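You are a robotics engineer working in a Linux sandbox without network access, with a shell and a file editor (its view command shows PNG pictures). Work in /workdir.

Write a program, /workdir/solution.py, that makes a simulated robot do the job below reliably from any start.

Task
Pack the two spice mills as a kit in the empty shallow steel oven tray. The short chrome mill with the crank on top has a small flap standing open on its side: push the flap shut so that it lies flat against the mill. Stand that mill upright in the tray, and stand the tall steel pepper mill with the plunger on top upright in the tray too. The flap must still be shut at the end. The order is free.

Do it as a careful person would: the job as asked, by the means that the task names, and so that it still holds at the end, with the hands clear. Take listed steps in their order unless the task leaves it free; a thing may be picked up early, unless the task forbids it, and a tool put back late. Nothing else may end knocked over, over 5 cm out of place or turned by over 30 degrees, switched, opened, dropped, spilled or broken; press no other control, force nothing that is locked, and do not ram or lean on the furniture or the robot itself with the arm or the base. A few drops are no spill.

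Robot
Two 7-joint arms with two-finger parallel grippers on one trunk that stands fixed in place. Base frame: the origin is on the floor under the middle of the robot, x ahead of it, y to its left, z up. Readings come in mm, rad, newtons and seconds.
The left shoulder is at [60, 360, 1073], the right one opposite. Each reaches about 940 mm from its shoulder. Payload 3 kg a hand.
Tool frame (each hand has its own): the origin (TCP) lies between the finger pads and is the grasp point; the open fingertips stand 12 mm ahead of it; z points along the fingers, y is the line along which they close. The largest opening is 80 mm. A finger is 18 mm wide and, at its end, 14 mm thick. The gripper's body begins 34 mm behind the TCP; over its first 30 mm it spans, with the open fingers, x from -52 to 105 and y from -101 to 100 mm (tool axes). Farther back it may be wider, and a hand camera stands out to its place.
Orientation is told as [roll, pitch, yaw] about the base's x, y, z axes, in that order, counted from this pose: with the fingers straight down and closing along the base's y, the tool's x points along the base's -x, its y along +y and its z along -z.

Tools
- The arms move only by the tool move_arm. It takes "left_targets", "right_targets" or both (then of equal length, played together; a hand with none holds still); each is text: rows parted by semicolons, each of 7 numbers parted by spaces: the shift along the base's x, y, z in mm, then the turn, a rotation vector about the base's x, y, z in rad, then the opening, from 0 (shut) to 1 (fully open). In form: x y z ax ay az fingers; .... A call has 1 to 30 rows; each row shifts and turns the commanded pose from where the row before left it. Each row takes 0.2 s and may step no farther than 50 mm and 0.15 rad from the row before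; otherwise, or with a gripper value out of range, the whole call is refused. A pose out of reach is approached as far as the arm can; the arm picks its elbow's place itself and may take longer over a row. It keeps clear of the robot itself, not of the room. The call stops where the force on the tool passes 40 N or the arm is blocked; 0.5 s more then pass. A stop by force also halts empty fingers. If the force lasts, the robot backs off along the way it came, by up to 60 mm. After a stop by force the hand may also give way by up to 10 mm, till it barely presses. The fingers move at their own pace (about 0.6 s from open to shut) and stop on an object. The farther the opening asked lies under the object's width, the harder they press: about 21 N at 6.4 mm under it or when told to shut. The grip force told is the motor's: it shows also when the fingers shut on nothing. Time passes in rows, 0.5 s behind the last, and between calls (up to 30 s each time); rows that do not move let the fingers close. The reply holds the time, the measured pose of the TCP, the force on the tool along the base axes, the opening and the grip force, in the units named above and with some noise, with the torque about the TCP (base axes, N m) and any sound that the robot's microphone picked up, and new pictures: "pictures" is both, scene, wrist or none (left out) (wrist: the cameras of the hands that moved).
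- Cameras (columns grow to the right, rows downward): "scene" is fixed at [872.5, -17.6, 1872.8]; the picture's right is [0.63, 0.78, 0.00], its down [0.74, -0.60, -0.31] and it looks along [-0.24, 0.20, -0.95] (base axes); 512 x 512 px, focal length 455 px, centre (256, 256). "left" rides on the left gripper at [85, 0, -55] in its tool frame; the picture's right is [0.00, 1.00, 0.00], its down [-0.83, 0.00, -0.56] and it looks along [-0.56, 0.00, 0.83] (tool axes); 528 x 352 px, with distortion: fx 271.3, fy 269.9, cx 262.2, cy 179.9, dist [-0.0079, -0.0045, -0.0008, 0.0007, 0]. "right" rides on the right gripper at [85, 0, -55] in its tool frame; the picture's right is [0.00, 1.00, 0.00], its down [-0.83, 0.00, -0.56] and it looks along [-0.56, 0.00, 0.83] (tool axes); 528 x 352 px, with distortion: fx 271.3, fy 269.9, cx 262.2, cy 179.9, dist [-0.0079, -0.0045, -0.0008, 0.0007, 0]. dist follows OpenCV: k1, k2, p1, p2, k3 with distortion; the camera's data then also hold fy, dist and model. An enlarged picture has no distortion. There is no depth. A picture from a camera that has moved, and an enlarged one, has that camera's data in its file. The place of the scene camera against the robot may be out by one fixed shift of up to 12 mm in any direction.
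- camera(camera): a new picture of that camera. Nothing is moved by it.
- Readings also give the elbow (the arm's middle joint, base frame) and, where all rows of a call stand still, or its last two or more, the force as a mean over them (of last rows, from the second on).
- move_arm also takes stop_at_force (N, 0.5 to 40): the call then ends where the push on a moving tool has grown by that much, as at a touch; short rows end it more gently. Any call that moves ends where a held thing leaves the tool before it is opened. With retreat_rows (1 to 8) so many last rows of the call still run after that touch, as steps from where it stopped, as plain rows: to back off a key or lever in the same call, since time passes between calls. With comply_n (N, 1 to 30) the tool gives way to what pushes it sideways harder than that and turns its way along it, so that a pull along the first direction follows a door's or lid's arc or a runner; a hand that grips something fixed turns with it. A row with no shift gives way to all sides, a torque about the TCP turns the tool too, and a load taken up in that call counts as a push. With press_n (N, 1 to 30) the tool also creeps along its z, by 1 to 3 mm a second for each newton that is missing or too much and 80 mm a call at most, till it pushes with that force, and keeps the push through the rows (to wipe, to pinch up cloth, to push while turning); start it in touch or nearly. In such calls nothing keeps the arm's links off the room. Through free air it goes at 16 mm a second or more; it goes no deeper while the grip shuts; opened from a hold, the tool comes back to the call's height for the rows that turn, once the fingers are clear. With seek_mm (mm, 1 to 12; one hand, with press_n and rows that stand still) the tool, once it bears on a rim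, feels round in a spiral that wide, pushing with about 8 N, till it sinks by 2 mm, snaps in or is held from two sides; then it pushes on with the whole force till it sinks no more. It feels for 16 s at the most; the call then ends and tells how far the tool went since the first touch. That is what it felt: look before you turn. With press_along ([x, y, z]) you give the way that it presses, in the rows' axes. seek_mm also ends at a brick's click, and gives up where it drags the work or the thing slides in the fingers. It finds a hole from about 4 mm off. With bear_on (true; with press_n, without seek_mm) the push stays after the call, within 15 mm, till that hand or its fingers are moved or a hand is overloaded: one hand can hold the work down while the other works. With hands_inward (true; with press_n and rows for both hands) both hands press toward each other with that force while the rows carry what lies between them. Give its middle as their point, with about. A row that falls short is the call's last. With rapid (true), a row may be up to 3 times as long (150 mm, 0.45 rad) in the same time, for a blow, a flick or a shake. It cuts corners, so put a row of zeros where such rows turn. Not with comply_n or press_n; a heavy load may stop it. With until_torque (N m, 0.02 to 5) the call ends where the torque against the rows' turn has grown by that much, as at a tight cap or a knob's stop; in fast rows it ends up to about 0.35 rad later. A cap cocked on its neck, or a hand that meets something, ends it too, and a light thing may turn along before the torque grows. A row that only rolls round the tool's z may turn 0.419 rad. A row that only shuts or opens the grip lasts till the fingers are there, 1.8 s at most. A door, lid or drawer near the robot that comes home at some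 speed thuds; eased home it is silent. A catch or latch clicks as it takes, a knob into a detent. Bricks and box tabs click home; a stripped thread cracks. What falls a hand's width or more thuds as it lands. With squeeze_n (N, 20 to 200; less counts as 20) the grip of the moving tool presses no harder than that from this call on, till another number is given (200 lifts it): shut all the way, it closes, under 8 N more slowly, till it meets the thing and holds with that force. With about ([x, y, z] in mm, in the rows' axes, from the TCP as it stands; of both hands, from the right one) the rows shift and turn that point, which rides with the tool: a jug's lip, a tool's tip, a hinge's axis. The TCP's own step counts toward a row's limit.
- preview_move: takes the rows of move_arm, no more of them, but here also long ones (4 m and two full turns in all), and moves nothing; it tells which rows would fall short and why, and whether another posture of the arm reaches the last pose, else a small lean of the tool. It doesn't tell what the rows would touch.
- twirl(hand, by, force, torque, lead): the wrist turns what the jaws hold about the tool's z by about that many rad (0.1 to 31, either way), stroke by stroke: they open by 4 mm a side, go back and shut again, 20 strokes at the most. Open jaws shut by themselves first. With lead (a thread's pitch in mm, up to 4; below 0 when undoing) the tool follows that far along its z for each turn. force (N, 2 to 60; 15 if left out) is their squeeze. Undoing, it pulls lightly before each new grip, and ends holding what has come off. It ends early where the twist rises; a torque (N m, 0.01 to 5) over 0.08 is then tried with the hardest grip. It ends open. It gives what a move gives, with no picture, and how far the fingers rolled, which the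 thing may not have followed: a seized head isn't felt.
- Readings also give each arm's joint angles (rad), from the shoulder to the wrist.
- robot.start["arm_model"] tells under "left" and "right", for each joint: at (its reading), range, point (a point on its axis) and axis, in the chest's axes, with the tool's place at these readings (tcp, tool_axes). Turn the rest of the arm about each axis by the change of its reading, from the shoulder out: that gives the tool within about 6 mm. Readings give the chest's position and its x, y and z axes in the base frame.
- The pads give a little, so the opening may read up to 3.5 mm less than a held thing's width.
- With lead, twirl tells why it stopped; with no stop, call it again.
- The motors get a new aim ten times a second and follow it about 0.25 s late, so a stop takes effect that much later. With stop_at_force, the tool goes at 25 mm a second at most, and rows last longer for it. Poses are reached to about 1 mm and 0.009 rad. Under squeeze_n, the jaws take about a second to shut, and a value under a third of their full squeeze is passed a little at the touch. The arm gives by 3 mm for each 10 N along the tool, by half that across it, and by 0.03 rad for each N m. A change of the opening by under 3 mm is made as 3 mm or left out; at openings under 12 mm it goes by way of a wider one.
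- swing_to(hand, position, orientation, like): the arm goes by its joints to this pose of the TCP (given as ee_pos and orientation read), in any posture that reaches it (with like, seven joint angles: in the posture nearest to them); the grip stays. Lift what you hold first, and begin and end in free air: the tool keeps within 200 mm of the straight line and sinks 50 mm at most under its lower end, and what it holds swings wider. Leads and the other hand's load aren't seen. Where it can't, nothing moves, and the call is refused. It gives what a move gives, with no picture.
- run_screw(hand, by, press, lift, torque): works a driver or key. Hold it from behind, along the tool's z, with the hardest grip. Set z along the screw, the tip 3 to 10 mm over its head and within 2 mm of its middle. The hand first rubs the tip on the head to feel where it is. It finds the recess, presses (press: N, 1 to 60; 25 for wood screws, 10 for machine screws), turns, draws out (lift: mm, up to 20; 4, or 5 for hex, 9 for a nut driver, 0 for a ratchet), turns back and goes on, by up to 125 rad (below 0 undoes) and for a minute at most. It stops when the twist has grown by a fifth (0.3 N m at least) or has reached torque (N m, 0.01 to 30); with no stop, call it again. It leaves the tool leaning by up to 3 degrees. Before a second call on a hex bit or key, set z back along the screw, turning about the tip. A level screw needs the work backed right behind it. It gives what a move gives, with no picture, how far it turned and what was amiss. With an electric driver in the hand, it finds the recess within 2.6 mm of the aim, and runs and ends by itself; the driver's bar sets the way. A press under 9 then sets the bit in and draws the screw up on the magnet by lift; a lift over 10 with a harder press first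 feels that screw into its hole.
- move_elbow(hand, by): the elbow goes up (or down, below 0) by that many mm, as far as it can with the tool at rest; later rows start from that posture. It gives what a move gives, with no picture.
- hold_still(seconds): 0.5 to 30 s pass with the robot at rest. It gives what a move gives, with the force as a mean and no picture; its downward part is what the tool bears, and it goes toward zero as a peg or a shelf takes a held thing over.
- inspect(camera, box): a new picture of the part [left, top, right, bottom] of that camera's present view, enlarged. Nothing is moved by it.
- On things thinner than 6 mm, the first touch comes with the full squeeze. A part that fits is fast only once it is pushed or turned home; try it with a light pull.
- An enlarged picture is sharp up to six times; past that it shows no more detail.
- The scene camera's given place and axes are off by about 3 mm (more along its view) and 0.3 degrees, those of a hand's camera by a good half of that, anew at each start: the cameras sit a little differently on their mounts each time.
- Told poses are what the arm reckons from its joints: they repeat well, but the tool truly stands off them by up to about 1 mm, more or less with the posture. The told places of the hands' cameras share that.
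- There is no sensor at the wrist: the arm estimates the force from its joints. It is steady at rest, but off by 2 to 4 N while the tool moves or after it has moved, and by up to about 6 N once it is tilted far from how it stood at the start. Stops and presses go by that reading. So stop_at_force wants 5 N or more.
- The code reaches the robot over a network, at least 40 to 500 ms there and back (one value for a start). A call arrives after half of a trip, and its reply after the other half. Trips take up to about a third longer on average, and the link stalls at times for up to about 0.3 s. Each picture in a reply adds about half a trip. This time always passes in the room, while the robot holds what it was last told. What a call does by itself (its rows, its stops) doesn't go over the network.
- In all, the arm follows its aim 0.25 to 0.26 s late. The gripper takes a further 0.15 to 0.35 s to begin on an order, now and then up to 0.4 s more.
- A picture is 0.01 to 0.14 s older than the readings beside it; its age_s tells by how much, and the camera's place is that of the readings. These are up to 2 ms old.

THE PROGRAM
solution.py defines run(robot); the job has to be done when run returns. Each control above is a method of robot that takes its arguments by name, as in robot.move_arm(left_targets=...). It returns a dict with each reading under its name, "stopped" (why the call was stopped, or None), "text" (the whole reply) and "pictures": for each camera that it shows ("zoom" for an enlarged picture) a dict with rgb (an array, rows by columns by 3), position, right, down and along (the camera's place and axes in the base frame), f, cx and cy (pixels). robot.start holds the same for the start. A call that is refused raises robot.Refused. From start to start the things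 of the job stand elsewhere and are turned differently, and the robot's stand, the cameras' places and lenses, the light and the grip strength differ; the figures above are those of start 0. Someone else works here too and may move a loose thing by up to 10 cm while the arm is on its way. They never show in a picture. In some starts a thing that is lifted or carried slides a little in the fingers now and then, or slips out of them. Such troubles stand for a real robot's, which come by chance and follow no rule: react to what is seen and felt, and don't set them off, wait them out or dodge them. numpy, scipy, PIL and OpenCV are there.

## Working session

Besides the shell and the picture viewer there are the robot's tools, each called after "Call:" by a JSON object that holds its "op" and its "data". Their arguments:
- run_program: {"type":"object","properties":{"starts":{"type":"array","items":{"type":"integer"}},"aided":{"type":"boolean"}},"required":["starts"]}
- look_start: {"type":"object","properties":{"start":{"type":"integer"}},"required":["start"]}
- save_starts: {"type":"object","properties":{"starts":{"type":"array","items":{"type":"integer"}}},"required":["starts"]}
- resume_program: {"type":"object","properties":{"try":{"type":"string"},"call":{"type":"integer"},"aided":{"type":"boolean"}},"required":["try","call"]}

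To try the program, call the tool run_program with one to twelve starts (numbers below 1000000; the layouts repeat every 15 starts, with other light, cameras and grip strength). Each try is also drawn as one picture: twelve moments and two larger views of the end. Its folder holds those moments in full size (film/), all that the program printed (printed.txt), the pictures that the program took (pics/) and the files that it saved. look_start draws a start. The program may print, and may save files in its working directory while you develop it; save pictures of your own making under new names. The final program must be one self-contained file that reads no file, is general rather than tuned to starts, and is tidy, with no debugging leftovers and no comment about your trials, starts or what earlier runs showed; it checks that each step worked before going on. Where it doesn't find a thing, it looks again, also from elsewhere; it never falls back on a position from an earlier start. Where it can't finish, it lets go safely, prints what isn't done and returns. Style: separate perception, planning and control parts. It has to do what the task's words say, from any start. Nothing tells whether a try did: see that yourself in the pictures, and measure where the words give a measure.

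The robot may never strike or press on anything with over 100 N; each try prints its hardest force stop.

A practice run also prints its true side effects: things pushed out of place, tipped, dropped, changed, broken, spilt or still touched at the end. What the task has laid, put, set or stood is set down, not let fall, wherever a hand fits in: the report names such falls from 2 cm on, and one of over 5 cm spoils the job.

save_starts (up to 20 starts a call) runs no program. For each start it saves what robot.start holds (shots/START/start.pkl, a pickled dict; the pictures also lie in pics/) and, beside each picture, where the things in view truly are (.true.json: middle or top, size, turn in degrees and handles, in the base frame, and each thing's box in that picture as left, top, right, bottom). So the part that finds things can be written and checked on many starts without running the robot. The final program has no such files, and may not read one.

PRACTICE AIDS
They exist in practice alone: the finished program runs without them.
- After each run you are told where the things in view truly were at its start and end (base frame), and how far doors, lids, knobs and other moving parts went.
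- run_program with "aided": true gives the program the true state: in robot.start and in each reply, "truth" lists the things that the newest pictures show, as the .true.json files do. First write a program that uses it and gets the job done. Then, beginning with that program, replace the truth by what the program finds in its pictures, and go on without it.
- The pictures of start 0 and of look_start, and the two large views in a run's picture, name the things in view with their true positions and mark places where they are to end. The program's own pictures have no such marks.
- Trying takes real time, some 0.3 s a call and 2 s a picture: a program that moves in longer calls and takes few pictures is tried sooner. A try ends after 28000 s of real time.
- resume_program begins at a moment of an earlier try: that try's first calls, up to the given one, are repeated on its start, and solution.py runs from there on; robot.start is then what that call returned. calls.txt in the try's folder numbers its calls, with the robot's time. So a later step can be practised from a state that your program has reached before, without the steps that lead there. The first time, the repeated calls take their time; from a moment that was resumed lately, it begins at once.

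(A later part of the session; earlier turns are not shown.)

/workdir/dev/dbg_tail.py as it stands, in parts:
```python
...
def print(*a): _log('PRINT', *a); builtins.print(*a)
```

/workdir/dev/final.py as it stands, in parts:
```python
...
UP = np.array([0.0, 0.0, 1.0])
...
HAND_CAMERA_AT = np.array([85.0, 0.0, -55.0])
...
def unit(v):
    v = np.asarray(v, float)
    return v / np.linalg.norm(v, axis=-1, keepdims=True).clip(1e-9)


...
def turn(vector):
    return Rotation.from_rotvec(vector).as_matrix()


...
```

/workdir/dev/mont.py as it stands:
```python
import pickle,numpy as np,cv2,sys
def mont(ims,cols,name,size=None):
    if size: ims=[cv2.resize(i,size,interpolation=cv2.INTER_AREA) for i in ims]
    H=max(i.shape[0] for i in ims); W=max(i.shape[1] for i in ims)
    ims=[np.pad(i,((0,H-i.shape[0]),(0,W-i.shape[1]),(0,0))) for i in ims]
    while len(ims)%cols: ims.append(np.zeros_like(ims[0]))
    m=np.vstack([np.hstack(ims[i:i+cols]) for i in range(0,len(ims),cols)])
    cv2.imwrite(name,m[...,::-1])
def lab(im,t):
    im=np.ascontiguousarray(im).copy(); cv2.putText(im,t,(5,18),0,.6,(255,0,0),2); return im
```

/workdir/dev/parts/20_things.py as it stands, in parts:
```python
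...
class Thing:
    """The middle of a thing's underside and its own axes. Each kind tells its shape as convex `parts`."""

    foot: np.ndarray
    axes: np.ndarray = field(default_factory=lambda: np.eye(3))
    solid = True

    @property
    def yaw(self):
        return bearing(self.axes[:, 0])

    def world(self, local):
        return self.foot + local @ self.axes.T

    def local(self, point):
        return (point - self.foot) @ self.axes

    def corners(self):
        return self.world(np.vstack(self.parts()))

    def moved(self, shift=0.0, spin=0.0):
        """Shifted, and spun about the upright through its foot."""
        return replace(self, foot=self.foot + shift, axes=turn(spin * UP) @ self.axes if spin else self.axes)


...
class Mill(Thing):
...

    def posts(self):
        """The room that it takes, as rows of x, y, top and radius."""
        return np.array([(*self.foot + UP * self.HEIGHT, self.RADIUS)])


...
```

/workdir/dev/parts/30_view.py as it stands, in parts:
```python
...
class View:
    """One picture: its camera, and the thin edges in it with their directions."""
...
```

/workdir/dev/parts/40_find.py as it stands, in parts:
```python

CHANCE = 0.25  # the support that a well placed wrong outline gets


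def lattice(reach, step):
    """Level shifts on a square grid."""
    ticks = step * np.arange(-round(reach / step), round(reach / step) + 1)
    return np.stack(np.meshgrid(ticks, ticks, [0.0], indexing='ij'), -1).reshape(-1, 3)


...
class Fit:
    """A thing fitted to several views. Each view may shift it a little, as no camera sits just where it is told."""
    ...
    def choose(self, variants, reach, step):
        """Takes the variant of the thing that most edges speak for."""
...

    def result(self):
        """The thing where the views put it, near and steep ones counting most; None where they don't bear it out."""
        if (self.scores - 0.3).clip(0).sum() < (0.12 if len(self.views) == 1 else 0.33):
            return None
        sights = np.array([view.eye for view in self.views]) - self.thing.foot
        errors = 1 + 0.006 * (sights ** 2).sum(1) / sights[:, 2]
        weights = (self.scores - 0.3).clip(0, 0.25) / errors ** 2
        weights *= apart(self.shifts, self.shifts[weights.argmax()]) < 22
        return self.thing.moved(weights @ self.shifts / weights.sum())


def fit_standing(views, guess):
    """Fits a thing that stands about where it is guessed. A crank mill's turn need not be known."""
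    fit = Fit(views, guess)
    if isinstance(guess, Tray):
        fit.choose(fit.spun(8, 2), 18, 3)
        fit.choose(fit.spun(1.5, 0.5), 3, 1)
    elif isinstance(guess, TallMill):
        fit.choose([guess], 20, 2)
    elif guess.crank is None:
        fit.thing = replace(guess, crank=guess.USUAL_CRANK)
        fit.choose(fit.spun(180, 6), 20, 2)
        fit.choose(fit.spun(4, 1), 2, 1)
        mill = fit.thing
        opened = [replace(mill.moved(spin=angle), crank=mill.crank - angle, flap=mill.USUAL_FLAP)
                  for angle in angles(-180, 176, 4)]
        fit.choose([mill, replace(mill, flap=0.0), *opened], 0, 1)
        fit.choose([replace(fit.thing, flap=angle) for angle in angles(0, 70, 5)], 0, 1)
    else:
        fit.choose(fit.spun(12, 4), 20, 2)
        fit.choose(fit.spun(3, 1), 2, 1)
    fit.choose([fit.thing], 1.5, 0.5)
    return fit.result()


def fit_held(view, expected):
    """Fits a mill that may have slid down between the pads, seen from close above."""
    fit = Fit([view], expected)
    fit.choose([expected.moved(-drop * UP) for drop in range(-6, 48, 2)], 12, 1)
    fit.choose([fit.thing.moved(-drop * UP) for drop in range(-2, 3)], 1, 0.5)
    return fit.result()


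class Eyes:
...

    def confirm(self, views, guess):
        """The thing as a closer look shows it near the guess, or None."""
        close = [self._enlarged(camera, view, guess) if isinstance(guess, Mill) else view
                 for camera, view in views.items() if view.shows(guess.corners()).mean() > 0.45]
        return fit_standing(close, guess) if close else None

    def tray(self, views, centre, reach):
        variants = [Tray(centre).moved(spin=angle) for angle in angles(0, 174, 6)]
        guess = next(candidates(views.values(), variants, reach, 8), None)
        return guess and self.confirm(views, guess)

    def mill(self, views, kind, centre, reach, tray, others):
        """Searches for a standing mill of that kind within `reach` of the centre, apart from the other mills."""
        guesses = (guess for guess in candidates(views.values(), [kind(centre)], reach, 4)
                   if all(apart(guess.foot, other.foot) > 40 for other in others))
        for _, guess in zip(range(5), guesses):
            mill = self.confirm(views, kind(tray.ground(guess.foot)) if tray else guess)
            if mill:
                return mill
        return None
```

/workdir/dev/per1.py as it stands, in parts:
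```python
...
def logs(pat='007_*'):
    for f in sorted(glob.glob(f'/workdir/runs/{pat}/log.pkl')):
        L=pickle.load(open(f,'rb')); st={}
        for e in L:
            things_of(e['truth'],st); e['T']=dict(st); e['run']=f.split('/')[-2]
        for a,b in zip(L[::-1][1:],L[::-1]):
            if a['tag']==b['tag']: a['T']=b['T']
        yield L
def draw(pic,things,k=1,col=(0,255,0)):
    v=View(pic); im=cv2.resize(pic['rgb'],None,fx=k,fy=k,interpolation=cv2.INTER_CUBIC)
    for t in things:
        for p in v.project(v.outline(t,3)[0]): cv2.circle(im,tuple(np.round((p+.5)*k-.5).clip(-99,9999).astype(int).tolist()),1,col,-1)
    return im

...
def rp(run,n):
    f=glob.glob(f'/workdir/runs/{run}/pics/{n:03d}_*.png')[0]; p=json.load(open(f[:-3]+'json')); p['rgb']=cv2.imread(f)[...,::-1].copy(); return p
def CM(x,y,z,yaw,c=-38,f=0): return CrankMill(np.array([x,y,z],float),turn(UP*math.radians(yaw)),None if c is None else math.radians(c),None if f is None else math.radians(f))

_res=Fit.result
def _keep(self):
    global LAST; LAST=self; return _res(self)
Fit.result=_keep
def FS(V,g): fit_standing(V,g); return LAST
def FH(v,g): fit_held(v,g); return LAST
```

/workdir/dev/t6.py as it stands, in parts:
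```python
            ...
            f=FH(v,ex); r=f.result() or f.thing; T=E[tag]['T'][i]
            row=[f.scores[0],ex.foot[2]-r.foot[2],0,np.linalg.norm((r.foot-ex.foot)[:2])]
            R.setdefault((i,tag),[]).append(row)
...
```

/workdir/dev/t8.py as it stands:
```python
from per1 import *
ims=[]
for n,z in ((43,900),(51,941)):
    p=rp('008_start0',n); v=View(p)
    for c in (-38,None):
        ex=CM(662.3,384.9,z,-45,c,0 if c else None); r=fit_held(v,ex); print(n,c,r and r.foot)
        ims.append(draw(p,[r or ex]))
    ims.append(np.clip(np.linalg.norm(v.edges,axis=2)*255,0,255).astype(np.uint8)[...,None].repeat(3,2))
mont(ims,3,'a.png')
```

```bash
cd /workdir; cat runs/008_start0/dbg.txt | cut -c1-170
```

```text
    fit [80. 83. 75.] Tray[727.  154.9 900. ] y86 
    fit [85. 69. 76.] TallMill[ 801.1 -211.6  900. ] y0 
    fit [73. 60. 54.] CrankMill[665.8 384.9 900. ] y-44 c-38 f40 
SURVEY (Tray[727.  154.9 900. ] y86, (TallMill[ 801.1 -211.6  900. ] y0, CrankMill[665.8 384.9 900. ] y-44 c-38 f40)) [10.2s]
Pick left h46 side1 sc0.27 q[ -88.  -69.  102.  241.  -87.   53. -145.] [2.2s]
    fit [71.] CrankMill[662.3 384.9 900. ] y-44 c-38 f40 
    fit [86. 74.] TallMill[ 800.7 -210.7  900. ] y0 
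  left move [ 591.   296.1 1038. ] err 0.5 gap 79.9  
    fit [64.] CrankMill[662.3 384.9 900. ] y-45 c-38 f40 
  left move [628.9 335.5 967.6] err 0.8 gap 79.9  
    fit [70.] CrankMill[662.3 384.9 900. ] y-45 c-38 f40 
  left move [666.5 374.2 969.2] err 0.9 gap 79.9  
  left move [654.7 386.5 968.6] err 0.5 gap 79.9  
  left move [661.2 381.1 968.6] err 0.4 gap 79.9  
  left jaws 46.9 
    fit [62.] CrankMill[664.3 392.4 893. ] y-45 c-38 f0 
    fit [80. 72.] Tray[725.6 156.2 900. ] y86 
    fit [87. 75.] TallMill[ 800.8 -210.7  900. ] y0 
place ([729.9 218.  904. ], 0.73) 
  left move [ 660.8  381.  1009.3] err 1.3 gap 50.5  
    fit [41.] NO CrankMill[663.2 392.7 903.5] y-45 c-38 f0 
  held False slide 0 clear 40.5 
  left move [661.4 381.5 986.7] err 23.9 gap 47.2 STOP stopped in row 14 (left hand): the force on the tool changed by as much as was asked; the commanded pose now lies o
    fit [61.] CrankMill[665.  389.7 901.9] y-45 c-38 f0 
  held True slide 9 clear 8.9 
  left move [661.8 380.4 985.7] err 13.9 gap 46.9 STOP stopped in row 3 (left hand): the force on the tool changed by as much as was asked; the commanded pose now lies on
    fit [66.] CrankMill[666.4 388.5 901.9] y-45 c-38 f0 
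  held True slide 8 clear 8.9 
  left move [661.6 380.8 985.2] err 14.4 gap 46.9 STOP stopped in row 3 (left hand): the force on the tool changed by as much as was asked; the commanded pose now lies on
    fit [75.] CrankMill[665.3 388.6 902.4] y-45 c-38 f0 
  held True slide 7 clear 9.4 
  left jaws 79.9 
  left move [661.3 381.2 969. ] err 0.7 gap 79.9  
  left move [622.8 340.9 968.5] err 0.9 gap 79.9  
  left move [ 585.3  301.8 1039.4] err 1.2 gap 79.9  
  left move [ 585.5  301.  1194.4] err 1.0 gap 79.9  
PRINT crank mill: it does not sit well in the fingers; looking again.
    fit [81. 82. 75.] Tray[726.9 154.8 900. ] y86 
    fit [85. 70. 75.] TallMill[ 801.1 -211.6  900. ] y0 
    fit [76. 60. 50.] CrankMill[674.5 375.4 900. ] y-34 c-38 f10 
SURVEY (Tray[726.9 154.8 900. ] y86, (TallMill[ 801.1 -211.6  900. ] y0, CrankMill[674.5 375.4 900. ] y-34 c-38 f10)) [9.2s]
Pick left h56 side1 sc0.25 q[ -98.  -51.  123.  220.  -91.   90. -134.] [2.5s]
    fit [72.] CrankMill[671.  375.4 900. ] y-34 c-38 f10 
    fit [86. 74.] TallMill[ 800.7 -210.6  900. ] y0 
  left move [ 616.3  275.5 1037.8] err 0.7 gap 79.9  
    fit [63.] CrankMill[670.5 374.4 900. ] y-34 c-38 f10 
  left move [646.6 319.6 968.1] err 0.4 gap 79.9  
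    fit [68.] CrankMill[671.5 375.4 900. ] y-37 c-38 f10 
  left move [676.2 364.3 968.5] err 0.8 gap 79.9  
  left move [663.6 375.9 968.8] err 1.1 gap 79.9  
  left move [670.7 370.4 968.8] err 1.0 gap 79.9  
  left jaws 46.9 
    fit [56.] CrankMill[672.5 383.4 891. ] y-37 c-38 f0 
    fit [72. 71.] Tray[726.1 156.  900. ] y86 
    fit [86. 75.] TallMill[ 800.8 -210.7  900. ] y0 
place ([730.4 217.9 904. ], 0.73) 
  left move [ 670.4  370.8 1009.4] err 1.0 gap 46.9  
    fit [93.] CrankMill[670.8 377.4 933.7] y-37 c-38 f0 
  held True slide 0 clear 40.7 
  left move [ 685.6  332.3 1010.1] err 1.1 gap 46.9  
    fit [94.] CrankMill[685.8 338.  936.4] y-40 c-38 f0 
  held True slide 0 clear 41.4 
  left move [ 699.4  293.6 1010.1] err 0.4 gap 46.9  
    fit [93.] CrankMill[700.1 298.4 936.3] y-44 c-38 f0 
  held True slide 0 clear 41.4 
  left move [ 713.2  254.3 1010.2] err 0.4 gap 46.9  
    fit [86.] CrankMill[714.  259.3 936.4] y-47 c-38 f0 
  held True slide 0 clear 37.5 
  left move [ 727.6  215.9 1010.3] err 0.5 gap 46.9  
    fit [88.] CrankMill[729.3 220.9 935.6] y-51 c-38 f0 
  held True slide 0 clear 37.6 
    fit [62. 69.] Tray[725.7 155.5 900. ] y86 
  left move [727.7 215.1 978.7] err 12.0 gap 46.9 STOP stopped in row 18 (left hand): the force on the tool changed by as much as was asked; the commanded pose now lies o
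    fit [85.] CrankMill[729.5 220.7 904. ] y-51 c-38 f0 
  held True slide 0 clear 6.0 
  left move [727.4 214.9 978.6] err 11.9 gap 46.9 STOP stopped in row 3 (left hand): the force on the tool changed by as much as was asked; the commanded pose now lies on
    fit [86.] CrankMill[729.2 220.5 903.9] y-51 c-38 f0 
  held True slide 0 clear 5.9 
  left move [727.2 214.4 978.4] err 11.7 gap 46.9 STOP stopped in row 3 (left hand): the force on the tool changed by as much as was asked; the commanded pose now lies on
    fit [85.] CrankMill[728.9 220.1 903.7] y-51 c-38 f0 
  held True slide 0 clear 5.7 
    fit [86. 75.] TallMill[ 800.8 -210.7  900. ] y0 
place ([730.  217.4 904. ], 0.73) 
  left move [ 727.7  215.6 1009.8] err 1.4 gap 46.9  
    fit [90.] CrankMill[729.2 220.8 936.1] y-51 c-38 f0 
  held True slide 0 clear 37.1 
  left move [ 727.1  214.8 1010.7] err 0.4 gap 46.9  
    fit [90.] CrankMill[728.1 219.9 936.9] y-51 c-38 f0 
  held True slide 0 clear 38.0 
    fit [62. 69.] Tray[725.6 155.5 900. ] y86 
  left move [727.5 214.3 978.7] err 12.0 gap 46.9 STOP stopped in row 19 (left hand): the force on the tool changed by as much as was asked; the commanded pose now lies o
    fit [86.] CrankMill[729.1 219.6 903.9] y-51 c-38 f0 
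  held True slide 0 clear 6.0 
  left move [727.2 213.9 978.6] err 11.9 gap 46.9 STOP stopped in row 3 (left hand): the force on the tool changed by as much as was asked; the commanded pose now lies on
    fit [86.] CrankMill[729.1 219.9 902.9] y-51 c-38 f0 
  held True slide 0 clear 5.9 
  left move [727.2 213.9 978.5] err 11.8 gap 46.9 STOP stopped in row 3 (left hand): the force on the tool changed by as much as was asked; the commanded pose now lies on
    fit [87.] CrankMill[729.1 219.4 903.8] y-51 c-38 f0 
  held True slide 0 clear 5.8 
    fit [86. 76.] TallMill[ 800.7 -210.8  900. ] y0 
place ([729.4 217.4 904. ], 0.73) 
  left move [ 726.7  215.  1010.6] err 1.2 gap 46.9  
    fit [90.] CrankMill[728.1 219.5 935.8] y-51 c-38 f0 
  held True slide 0 clear 37.9 
  left move [ 726.9  214.8 1009.8] err 0.6 gap 46.9  
    fit [89.] CrankMill[728.7 220.3 935.1] y-51 c-38 f0 
  held True slide 0 clear 37.1 
    fit [62. 67.] Tray[725.6 155.5 900. ] y86 
  left move [727.6 214.4 978.6] err 11.9 gap 46.9 STOP stopped in row 19 (left hand): the force on the tool changed by as much as was asked; the commanded pose now lies o
    fit [87.] CrankMill[729.1 219.9 903.9] y-51 c-38 f0 
  held True slide 0 clear 5.9 
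  left move [727.5 214.3 978.6] err 11.9 gap 46.9 STOP stopped in row 3 (left hand): the force on the tool changed by as much as was asked; the commanded pose now lies on
    fit [87.] CrankMill[729.  219.8 903.9] y-51 c-38 f0 
  held True slide 0 clear 5.9 
  left move [727.4 214.3 978.6] err 11.9 gap 46.9 STOP stopped in row 3 (left hand): the force on the tool changed by as much as was asked; the commanded pose now lies on
    fit [87.] CrankMill[728.9 219.8 903.9] y-51 c-38 f0 
  held True slide 0 clear 5.9 
    fit [86. 75.] TallMill[ 800.7 -210.9  900. ] y0 
place ([729.4 217.4 904. ], 0.73) 
  left move [ 726.8  214.6 1009.5] err 1.1 gap 46.9  
    fit [92.] CrankMill[728.2 220.  934.8] y-51 c-38 f0 
  held True slide 0 clear 36.8 
  left move [ 726.9  214.9 1010.5] err 0.3 gap 46.9  
    fit [89.] CrankMill[728.2 220.4 936.8] y-51 c-38 f0 
  held True slide 0 clear 37.8 
    fit [61. 68.] Tray[725.7 155.7 900. ] y86 
  left move [726.9 214.6 978.7] err 12.0 gap 46.9 STOP stopped in row 19 (left hand): the force on the tool changed by as much as was asked; the commanded pose now lies o
    fit [88.] CrankMill[728.3 220.1 904. ] y-51 c-38 f0 
  held True slide 0 clear 6.0 
  left move [726.9 214.6 978.7] err 12.0 gap 46.9 STOP stopped in row 3 (left hand): the force on the tool changed by as much as was asked; the commanded pose now lies on
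    fit [88.] CrankMill[728.3 220.1 904. ] y-51 c-38 f0 
  held True slide 0 clear 6.0 
  left move [726.9 214.5 978.7] err 12.0 gap 46.9 STOP stopped in row 3 (left hand): the force on the tool changed by as much as was asked; the commanded pose now lies on
    fit [88.] CrankMill[728.3 220.  904. ] y-51 c-38 f0 
  held True slide 0 clear 6.0 
    fit [87. 75.] TallMill[ 800.6 -210.9  900. ] y0 
place ([729.5 217.6 904. ], 0.73) 
  left move [ 726.5  214.9 1010.1] err 0.6 gap 46.9  
    fit [90.] CrankMill[728.2 220.4 935.4] y-51 c-38 f0 
  held True slide 0 clear 37.4 
  left move [ 726.6  215.1 1010. ] err 0.4 gap 46.9  
    fit [90.] CrankMill[727.8 220.6 936.3] y-51 c-38 f0 
  held True slide 0 clear 37.3 
  left move [ 713.   254.5 1010.5] err 0.8 gap 46.9  
    fit [89.] CrankMill[713.6 259.6 935.7] y-47 c-38 f0 
  held True slide 0 clear 37.8 
  left move [ 698.3  293.  1010. ] err 0.9 gap 46.9  
    fit [92.] CrankMill[699.3 298.3 935.2] y-44 c-38 f0 
  held True slide 0 clear 41.3 
  left move [ 683.4  332.8 1010.5] err 0.6 gap 46.9  
    fit [92.] CrankMill[683.4 338.3 936.7] y-40 c-38 f0 
  held True slide 0 clear 41.8 
  left move [ 669.5  372.3 1009.9] err 0.5 gap 46.9  
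    fit [92.] CrankMill[669.3 378.1 935.1] y-37 c-38 f0 
  held True slide 0 clear 41.2 
  left move [670.4 372.5 974.8] err 12.1 gap 46.9 STOP stopped in row 20 (left hand): the force on the tool changed by as much as was asked; the commanded pose now lies o
    fit [91.] CrankMill[669.4 377.9 901.1] y-37 c-38 f0 
  held True slide 0 clear 6.1 
  left move [669.9 372.4 974.7] err 12.0 gap 46.9 STOP stopped in row 3 (left hand): the force on the tool changed by as much as was asked; the commanded pose now lies on
    fit [90.] CrankMill[669.8 377.8 900. ] y-37 c-38 f0 
  held True slide 0 clear 6.0 
  left move [669.9 372.3 974.7] err 12.0 gap 46.9 STOP stopped in row 3 (left hand): the force on the tool changed by as much as was asked; the commanded pose now lies on
    fit [90.] CrankMill[669.8 377.7 900. ] y-37 c-38 f0 
  held True slide 0 clear 6.0 
  left jaws 79.9 
  left move [669.8 371.9 968.2] err 0.4 gap 79.9  
  left move [638.2 327.1 968. ] err 1.1 gap 79.9  
  left move [ 607.8  281.2 1037.4] err 0.8 gap 79.9  
  left move [ 607.8  281.6 1195.7] err 0.8 gap 79.9  
PRINT crank mill: no place for it was found in the tray; looking again.
    fit [81. 79. 75.] Tray[727.1 154.8 900. ] y86 
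    fit [86. 71. 75.] TallMill[ 800.9 -211.8  900. ] y0 
    fit [77. 60. 50.] CrankMill[672.2 377.6 900. ] y-35 c-38 f5 
SURVEY (Tray[727.1 154.8 900. ] y86, (TallMill[ 800.9 -211.8  900. ] y0, CrankMill[672.2 377.6 900. ] y-35 c-38 f5)) [8.7s]
Pick left h55 side1 sc0.26 q[ -99.  -58.  120.  224.  -85.   82. -138.] [2.4s]
    fit [72.] CrankMill[669.2 377.6 900. ] y-36 c-38 f5 
    fit [85. 74.] TallMill[ 800.5 -210.8  900. ] y0 
  left move [ 613.1  279.1 1038.2] err 0.9 gap 79.9  
    fit [63.] CrankMill[668.7 377.6 900. ] y-36 c-38 f5 
  left move [643.3 323.4 967.8] err 0.7 gap 79.9  
    fit [72.] CrankMill[669.2 377.6 900. ] y-37 c-38 f5 
  left move [674.7 367.  968.7] err 0.5 gap 79.9  
  left move [660.9 378.6 968.3] err 0.8 gap 79.9  
  left move [668.7 373.6 968. ] err 0.4 gap 79.9  
  left jaws 46.9 
    fit [91.] CrankMill[667.7 378.6 901. ] y-37 c-38 f0 
    fit [74. 72.] Tray[726.2 156.2 900. ] y86 
    fit [86. 70.] TallMill[ 801.  -210.7  900. ] y0 
place ([730.5 218.  904. ], 0.73) 
  left move [ 668.6  373.9 1010.6] err 0.7 gap 46.9  
    fit [91.] CrankMill[668.4 379.2 941.8] y-37 c-38 f0 
  held True slide 0 clear 42.8 
  left move [ 683.7  333.7 1011.1] err 0.9 gap 46.9  
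    fit [90.] CrankMill[683.2 339.6 943.3] y-40 c-38 f0 
  held True slide 0 clear 43.3 
  left move [ 698.   294.2 1010.4] err 0.6 gap 46.9  
    fit [92.] CrankMill[698.8 299.5 942.6] y-44 c-38 f0 
  held True slide 0 clear 42.6 
  left move [ 713.2  255.2 1010.1] err 0.6 gap 46.9  
    fit [90.] CrankMill[713.6 260.4 942.3] y-47 c-38 f0 
  held True slide 0 clear 38.3 
  left move [ 727.7  216.3 1010.7] err 0.9 gap 46.9  
    fit [91.] CrankMill[729.1 221.5 942.9] y-50 c-38 f0 
  held True slide 0 clear 38.9 
    fit [60. 69.] Tray[725.3 155.7 900. ] y86 
  left move [727.4 215.8 971.6] err 5.9 gap 46.9 STOP stopped in row 22 (left hand): the force on the tool changed by as much as was asked; the commanded pose now lies on
    fit [90.] CrankMill[728.8 222.  903.8] y-50 c-38 f0 
  held True slide 0 clear -0.2 
  left jaws 79.9 
  left move [687.1 179.1 971.8] err 0.7 gap 79.9  
  left move [ 646.   142.1 1041.7] err 0.3 gap 79.9  
  left move [ 645.4  141.7 1195.7] err 1.0 gap 79.9  
    fit [81. 73. 66.] Tray[726.7 154.9 900. ] y86 
    fit [86. 70. 76.] TallMill[ 801.1 -211.6  900. ] y0 
    fit [77. 62. 52.] CrankMill[731.1 220.5 904. ] y-49 c-38 f5 
SURVEY (Tray[726.7 154.9 900. ] y86, (TallMill[ 801.1 -211.6  900. ] y0, CrankMill[731.1 220.5 904. ] y-49 c-38 f5)) [9.9s]
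Pick right h42 side0 sc0.14 q[ -5.   1.   6. 206. 177.  72. 110.] [5.5s]
    fit [78.] TallMill[ 801.1 -211.6  900. ] y0 
    fit [76. 61. 55.] CrankMill[731.5 219.6 904. ] y-50 c-38 f5 
  right move [ 717.2 -287.8 1103.7] err 1.0 gap 79.9  
    fit [76.] TallMill[ 801.1 -211.6  900. ] y0 
  right move [ 757.1 -251.  1033.3] err 0.5 gap 79.9  
    fit [83.] TallMill[ 801.6 -211.6  900. ] y0 
  right move [ 797.9 -214.3 1032.9] err 0.9 gap 79.9  
  right jaws 52.1 
    fit [87.] TallMill[ 803.1 -213.1  900. ] y0 
    fit [81. 73. 64.] Tray[726.8 152.4 900. ] y86 
    fit [77. 62.] CrankMill[731.5 220.5 904. ] y-49 c-38 f5 
place ([723.   90.5 904. ], 1.00) 
  right move [ 798.4 -213.8 1074.7] err 0.4 gap 52.1  
    fit [83.] TallMill[ 803.2 -213.4  942.2] y-0 
  held True slide 0 clear 42.2 
  right move [ 785.4 -164.2 1075.4] err 0.9 gap 52.1  
    fit [80.] TallMill[ 789.4 -162.7  942.9] y2 
  held True slide 0 clear 42.9 
  right move [ 772.7 -113.1 1074.7] err 1.0 gap 52.1  
    fit [82.] TallMill[ 777.1 -110.7  943.2] y5 
  held True slide 0 clear 42.2 
  right move [ 759.2  -63.4 1075.3] err 0.9 gap 52.1  
    fit [80.] TallMill[763.6 -62.3 942.8] y7 
  held True slide 0 clear 42.8 
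  right move [ 746.4  -13.1 1074.6] err 0.6 gap 52.1  
    fit [75.] TallMill[750.7 -11.5 942.1] y10 
  held True slide 0 clear 42.1 
  right move [ 733.1   36.2 1074.7] err 1.0 gap 52.1  
    fit [80.] TallMill[736.9  38.6 942.2] y12 
  held True slide 0 clear 38.2 
  right move [ 721.    87.7 1074.6] err 0.6 gap 52.1  
    fit [82.] TallMill[724.9  90.5 942.1] y15 
  held True slide 0 clear 38.1 
    fit [60. 61. 14.] Tray[727.5 155.  900. ] y86 
  right move [ 721.1   87.5 1036.4] err 5.9 gap 52.1 STOP stopped in row 23 (right hand): the force on the tool changed by as much as was asked; the commanded pose now li
    fit [83.] TallMill[725.9  90.9 903.9] y15 
  held True slide 0 clear -0.1 
  right jaws 79.9 
  right move [ 691.7   41.1 1036. ] err 0.6 gap 79.9  
  right move [ 661.5   -5.3 1106.4] err 0.6 gap 79.9  
  right move [ 662.2   -4.5 1195. ] err 1.1 gap 79.9  
    fit [79. 59. 54.] Tray[726.6 154.8 900. ] y86 
    fit [91. 72. 62.] TallMill[722.7  91.6 904. ] y0 
    fit [78. 61. 45.] CrankMill[731.2 220.3 904. ] y-49 c-38 f5 
SURVEY (Tray[726.6 154.8 900. ] y86, (TallMill[722.7  91.6 904. ] y0, CrankMill[731.2 220.3 904. ] y-49 c-38 f5)) [10.7s]
PRINT Done: both mills stand in the tray, the flap is shut.
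```

```bash
cd /workdir/dev; python3 t6.py '007_*' 2>&1 | tail -25; python3 t8.py
```

```text
007_start2701 0 over [ 0.47 16.    0.    3.16] [564.  34. 920.] [569.06  36.84 921.62] 7
007_start2701 0 down [ 0.41 26.    0.    0.  ] [565.  34. 904.] [567.    34.84 894.05] 6
(0, 'down') 12 min [ 0.41 -3.  ] med [0.74 0.   0.   1.5 ] max [ 0.89 26.    0.    2.69]
(0, 'grip') 12 min [ 0.71 -3.  ] med [0.75 0.   0.   1.54] max [0.89 2.   0.   3.54]
(0, 'lift') 12 min [ 0.71 -3.  ] med [0.76 0.   0.   1.54] max [0.89 2.   0.   3.54]
(0, 'over') 12 min [ 0.47 -3.  ] med [0.76 0.   0.   1.58] max [ 0.89 16.    0.    3.16]
(1, 'down') 11 min [ 0.74 -3.  ] med [0.81 0.   0.   1.8 ] max [0.84 3.   0.   3.04]
(1, 'grip') 11 min [ 0.73 -3.  ] med [0.79 0.   0.   2.  ] max [0.87 3.   0.   3.04]
(1, 'lift') 11 min [ 0.73 -3.  ] med [0.8  0.   0.   2.06] max [0.85 3.   0.   3.  ]
(1, 'over') 11 min [ 0.73 -3.  ] med [0.81 0.   0.   1.8 ] max [0.84 3.   0.   3.04]
17.85863709449768
43 -38 [661.8 386.4 899. ]
43 None [666.3 392.4 890. ]
51 -38 [661.8 389.4 919. ]
51 None [661.3 389.4 919. ]
```

View /workdir/dev/a.png

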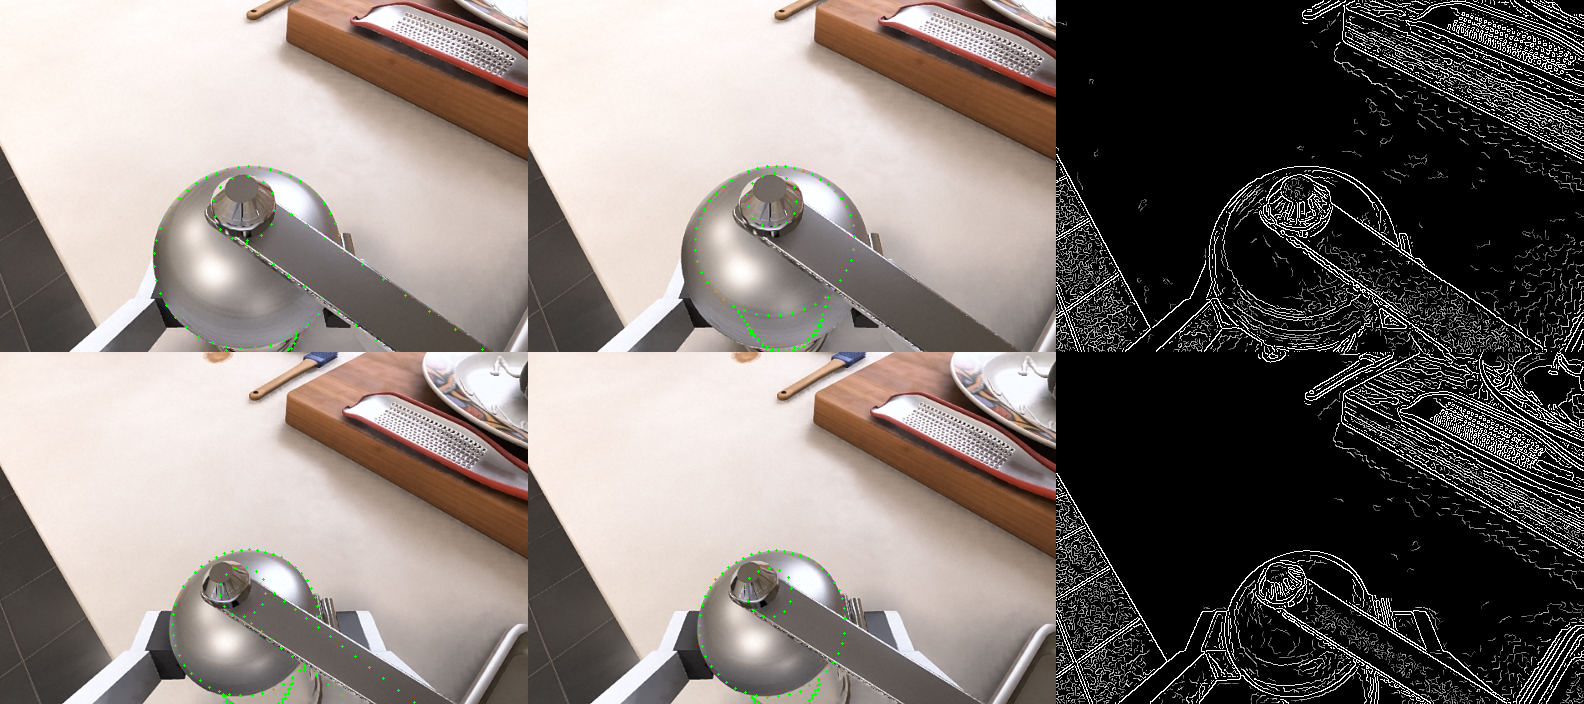

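```bash
cd /workdir/dev; python3 - <<'E'
import re
def sub(f,a,b):
    s=open(f).read(); assert s.count(a)==1,(f,a,s.count(a)); open(f,'w').write(s.replace(a,b))
sub('parts/20_things.py','''    def posts(self):
        """The room that it takes, as rows of x, y, top and radius."""
''','''    @property
    def lean(self):
        return math.acos(min(self.axes[2, 2], 1))

    def tipped(self, vector):
        """Turned by a rotation vector about the middle of its cap."""
        cap, rotation = self.world(UP * (self.HEIGHT - 25)), turn(vector)
        return replace(self, foot=cap + rotation @ (self.foot - cap), axes=rotation @ self.axes)

    def posts(self):
        """The room that it takes, as rows of x, y, top and radius."""
''')
sub('parts/40_find.py','''    def result(self):
        """The thing where the views put it, near and steep ones counting most; None where they don't bear it out."""
        if (self.scores - 0.3).clip(0).sum() < (0.12 if len(self.views) == 1 else 0.33):
''','''    def result(self, proof):
        """The thing where the views put it, near and steep ones counting most; None where they don't bear it out."""
        if (self.scores - 0.3).clip(0).sum() < proof:
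''')
sub('parts/40_find.py','''CHANCE = 0.25  # the support that a well placed wrong outline gets
''','''CHANCE = 0.25  # the support that a well placed wrong outline gets
PROOF_TO_FIND, PROOF_TO_FOLLOW = 0.33, 0.12  # summed support beyond chance, for a new thing and for a known one
''')
sub('parts/40_find.py','def fit_standing(views, guess):','def fit_standing(views, guess, proof):')
sub('parts/40_find.py','''    fit.choose([fit.thing], 1.5, 0.5)
    return fit.result()
''','''    fit.choose([fit.thing], 1.5, 0.5)
    return fit.result(proof)
''')
sub('parts/40_find.py','''    """Fits a mill that may have slid down between the pads, seen from close above."""
    fit = Fit([view], expected)
    fit.choose([expected.moved(-drop * UP) for drop in range(-6, 48, 2)], 12, 1)
    fit.choose([fit.thing.moved(-drop * UP) for drop in range(-2, 3)], 1, 0.5)
    return fit.result()
''','''    """Fits a mill that may have slid down between the pads and may lean there, seen from close above."""
    fit = Fit([view], expected)
    fit.choose([expected.moved(-drop * UP) for drop in range(-4, 48, 2)], 14, 1)
    fit.choose([fit.thing.tipped(lean) for lean in lattice(0.21, 0.07)], 2, 1)
    fit.choose([fit.thing.moved(-drop * UP) for drop in range(-4, 5)], 2, 0.5)
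    return fit.result(PROOF_TO_FOLLOW)
''')
sub('parts/40_find.py','def confirm(self, views, guess):','def confirm(self, views, guess, proof=PROOF_TO_FOLLOW):')
sub('parts/40_find.py','fit_standing(close, guess) if','fit_standing(close, guess, proof) if')
sub('parts/40_find.py','return guess and self.confirm(views, guess)','return guess and self.confirm(views, guess, PROOF_TO_FIND)')
sub('parts/40_find.py','if tray else guess)','if tray else guess, PROOF_TO_FIND)')
sub('per1.py','''def _keep(self):
    global LAST; LAST=self; return _res(self)''','''def _keep(self,proof=.12):
    global LAST; LAST=self; return _res(self,proof)''')
sub('per1.py','fit_standing(V,g);','fit_standing(V,g,.12);')
sub('t6.py',"ex.foot[2]-r.foot[2],0,","ex.foot[2]-r.foot[2],math.degrees(r.lean),")
E
cat > t8.py <<'E'
from per1 import *
ims=[]
for n,z in ((43,900),(51,941),(53,918),(55,918)):
    try: p=rp('008_start0',n)
    except IndexError: continue
    v=View(p); t=time.time()
    ex=CM(662.3,384.9,z,-45,-38,0); f=FH(v,ex); r=f.result(); print(n,f.scores,r and (r.foot,math.degrees(r.lean)),time.time()-t)
    ims.append(draw(p,[r or ex]))
mont(ims,2,'a.png')
E
python3 t8.py; python3 t6.py '007_*' 2>&1 | tail -25
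```

```text
43 [0.87] (array([661.8, 386.4, 899. ]), 0.0) 0.32860684394836426
51 [0.45] (array([678.09, 393.9 , 910.04]), 8.021409131831549) 0.30541539192199707
53 [0.44] (array([685.08, 392.01, 891.3 ]), 8.968208047056416) 0.31718015670776367
007_start100079 1 grip [ 0.77 -0.44  4.01 12.25] [ 750. -210.  900.] [ 762.09 -208.    900.44] 0
007_start100079 1 over [ 0.77  0.55  4.07 13.24] [664. -96. 937.] [677.41 -93.23 936.99] 0
007_start100079 1 down [ 0.79 -0.49  4.22 11.76] [664. -95. 904.] [675.95 -92.62 904.62] 0
007_start2701 0 over [ 0.68 13.67  9.08 13.17] [564.  34. 920.] [554.28  29.95 923.95] 7
007_start2701 0 down [ 0.47 21.49  5.61 15.77] [565.  34. 904.] [581.41  41.24 898.56] 6
007_start300296 0 grip [ 0.82 -3.26  4.01  6.1 ] [241. 776. 900.] [246.91 777.5  903.26] 0
007_start300296 1 lift [ 0.81 -3.98  6.   15.66] [679. 311. 936.] [690.33 322.42 940.09] 1
007_start7746 1 grip [ 0.73 -0.44  4.01 12.6 ] [ 800. -159.  900.] [ 812.59 -158.5   900.44] 0
007_start8857 0 grip [0.87 1.74 4.01 6.99] [662. 377. 900.] [668.91 378.   898.26] 0
007_start8857 0 over [0.87 1.7  4.35 6.41] [576.  53. 937.] [575.49  47.64 936.  ] 0
007_start8857 0 down [0.84 1.73 4.09 6.93] [577.  52. 904.] [576.7   46.16 901.97] 0
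007_start8857 1 grip [ 0.79 -0.44  4.01 10.7 ] [ 700. -210.  900.] [ 710.59 -208.5   900.44] 0
(0, 'down') 12 min [ 0.47 -3.  ] med [0.74 0.   0.25 1.58] max [ 0.86 21.49  5.61 15.77]
(0, 'grip') 12 min [ 0.71 -3.26] med [0.77 0.   0.   1.54] max [0.89 2.   4.01 6.99]
(0, 'lift') 12 min [ 0.71 -3.  ] med [0.77 0.   0.39 1.54] max [0.89 2.   3.71 6.59]
(0, 'over') 12 min [ 0.68 -3.  ] med [0.76 0.   0.3  1.58] max [ 0.88 13.67  9.08 13.17]
(1, 'down') 11 min [ 0.74 -3.  ] med [ 0.81 -0.49  0.17  1.8 ] max [ 0.84  3.    4.22 11.76]
(1, 'grip') 11 min [ 0.73 -3.  ] med [ 0.79 -0.44  0.    2.06] max [ 0.87  3.    4.01 12.6 ]
(1, 'lift') 11 min [ 0.73 -3.98] med [ 0.8  -0.32  0.12  2.06] max [ 0.85  3.    6.   15.66]
(1, 'over') 11 min [ 0.73 -3.  ] med [ 0.81 -0.44  0.48  1.8 ] max [ 0.84  3.    4.07 13.24]
37.680371046066284
```

```bash
cd /workdir/dev; cat > t9.py <<'E'
from per1 import *
HAND_CAMERA_AXES = unit([[0, 1, 0], [-0.827, 0, -0.563], [-0.563, 0, 0.827]])
cases=[]
for L in logs('007_*'):
    for i in (0,1):
        E={e['tag'][:-1]:e for e in L if e['tag'][-1]==str(i) and 'zoom' not in e and e['cam']!='scene'}
        if 'grip' not in E: continue
        def tool(v):
            ax=v.axes.T@HAND_CAMERA_AXES; ax=Rotation.from_matrix(ax).as_matrix(); return v.eye-ax@HAND_CAMERA_AT,ax
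        v0=View(E['grip']['pic']); p0,a0=tool(v0); m0=E['grip']['T'][i]
        for tag in ('grip','over','down'):
            v=View(E[tag]['pic']); p,a=tool(v); M=a@a0.T
            ex=replace(m0,foot=p+M@(m0.foot-p0),axes=M@m0.axes)
            cases.append((E[tag]['run'][4:]+tag,i,v,ex,E[tag]['T'][i].foot[2],E[tag]['T'][f'tilt{i}'],E[tag]['pic']))
for n,z,t in ((43,900,900),(51,941,921),(53,918,901),(55,917,901)):
    try: p=rp('008_start0',n)
    except IndexError: continue
    cases.append((f'8_{n}',0,View(p),CM(662.3,384.9,z,-45,-38,0),t,9*(n>50),p))
_p={k:k.parts for k in (TallMill,CrankMill)}
def top(on):
    for k in _p: k.parts=(lambda s,f=_p[k]:[p for p in f(s) if p[:,2].min()>s.GRIP]) if on else _p[k]
def f1(v,ex):
    fit = Fit([v], ex)
    fit.choose([ex.moved(-d * UP) for d in range(-4, 48, 2)], 14, 1)
    fit.choose([fit.thing.moved(-d * UP) for d in range(-2, 3)], 1, 0.5); return fit
def f2(v,ex):
    fit = Fit([v], ex)
    fit.choose([ex.moved(-d * UP) for d in range(-4, 48, 2)], 14, 1)
    fit.choose([fit.thing.tipped(l).moved(-d*UP) for l in lattice(0.16, 0.08) for d in (-4,0,4)], 3, 1)
    fit.choose([fit.thing.moved(-d * UP) for d in range(-2, 3)], 1, 0.5); return fit
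ims=[]
for on in (0,1):
  top(on)
  for f in (f1,f2):
    R={0:[],1:[]}; s=''
    for name,i,v,ex,z,tilt,pic in cases:
        F=f(v,ex); r=F.thing.moved(F.shifts[0]); row=(F.scores[0],r.foot[2]-z,math.degrees(r.lean))
        if tilt>3:
            s+=f' {name}:{np.round(row,2)}'
            if on: ims.append(draw(pic,[r]))
        else: R[i].append(row)
    print(on,f.__name__,[(np.min(R[i],0),np.max(R[i],0)) for i in R],'\n   ',s)
mont(ims,len(ims)//2,'a.png')
E
python3 t9.py
```

```text
0 f1 [(array([ 0.7, -2.3,  0. ]), array([0.89, 3.63, 0.98])), (array([ 0.73, -3.  ,  0.  ]), array([0.87, 3.72, 0.73]))] 
     start2701over:[0.47 1.62 0.24] start2701down:[ 0.41 -9.95  0.11] 8_51:[  0.34 -16.     0.  ] 8_53:[  0.34 -16.     0.  ]
0 f2 [(array([ 0.62, -4.66,  0.  ]), array([0.89, 3.63, 4.92])), (array([ 0.69, -3.  ,  0.  ]), array([0.87, 3.72, 6.48]))] 
     start2701over:[0.71 4.99 4.78] start2701down:[ 0.48 -1.27 10.19] 8_51:[  0.48 -11.66   4.58] 8_53:[  0.48 -10.66   4.58]
1 f1 [(array([ 0.73, -3.3 ,  0.  ]), array([0.92, 3.63, 0.98])), (array([ 0.78, -3.  ,  0.  ]), array([0.91, 3.72, 0.73]))] 
     start2701over:[0.65 0.62 0.24] start2701down:[0.69 2.05 0.11] 8_51:[ 0.65 -1.    0.  ] 8_53:[ 0.68 -1.    0.  ]
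1 f2 [(array([ 0.73, -3.3 ,  0.  ]), array([0.92, 3.63, 0.98])), (array([ 0.78, -3.  ,  0.  ]), array([0.91, 3.72, 0.73]))] 
     start2701over:[0.83 3.99 4.78] start2701down:[0.88 3.41 4.69] 8_51:[0.82 1.35 9.17] 8_53:[0.9  0.68 6.48]
```

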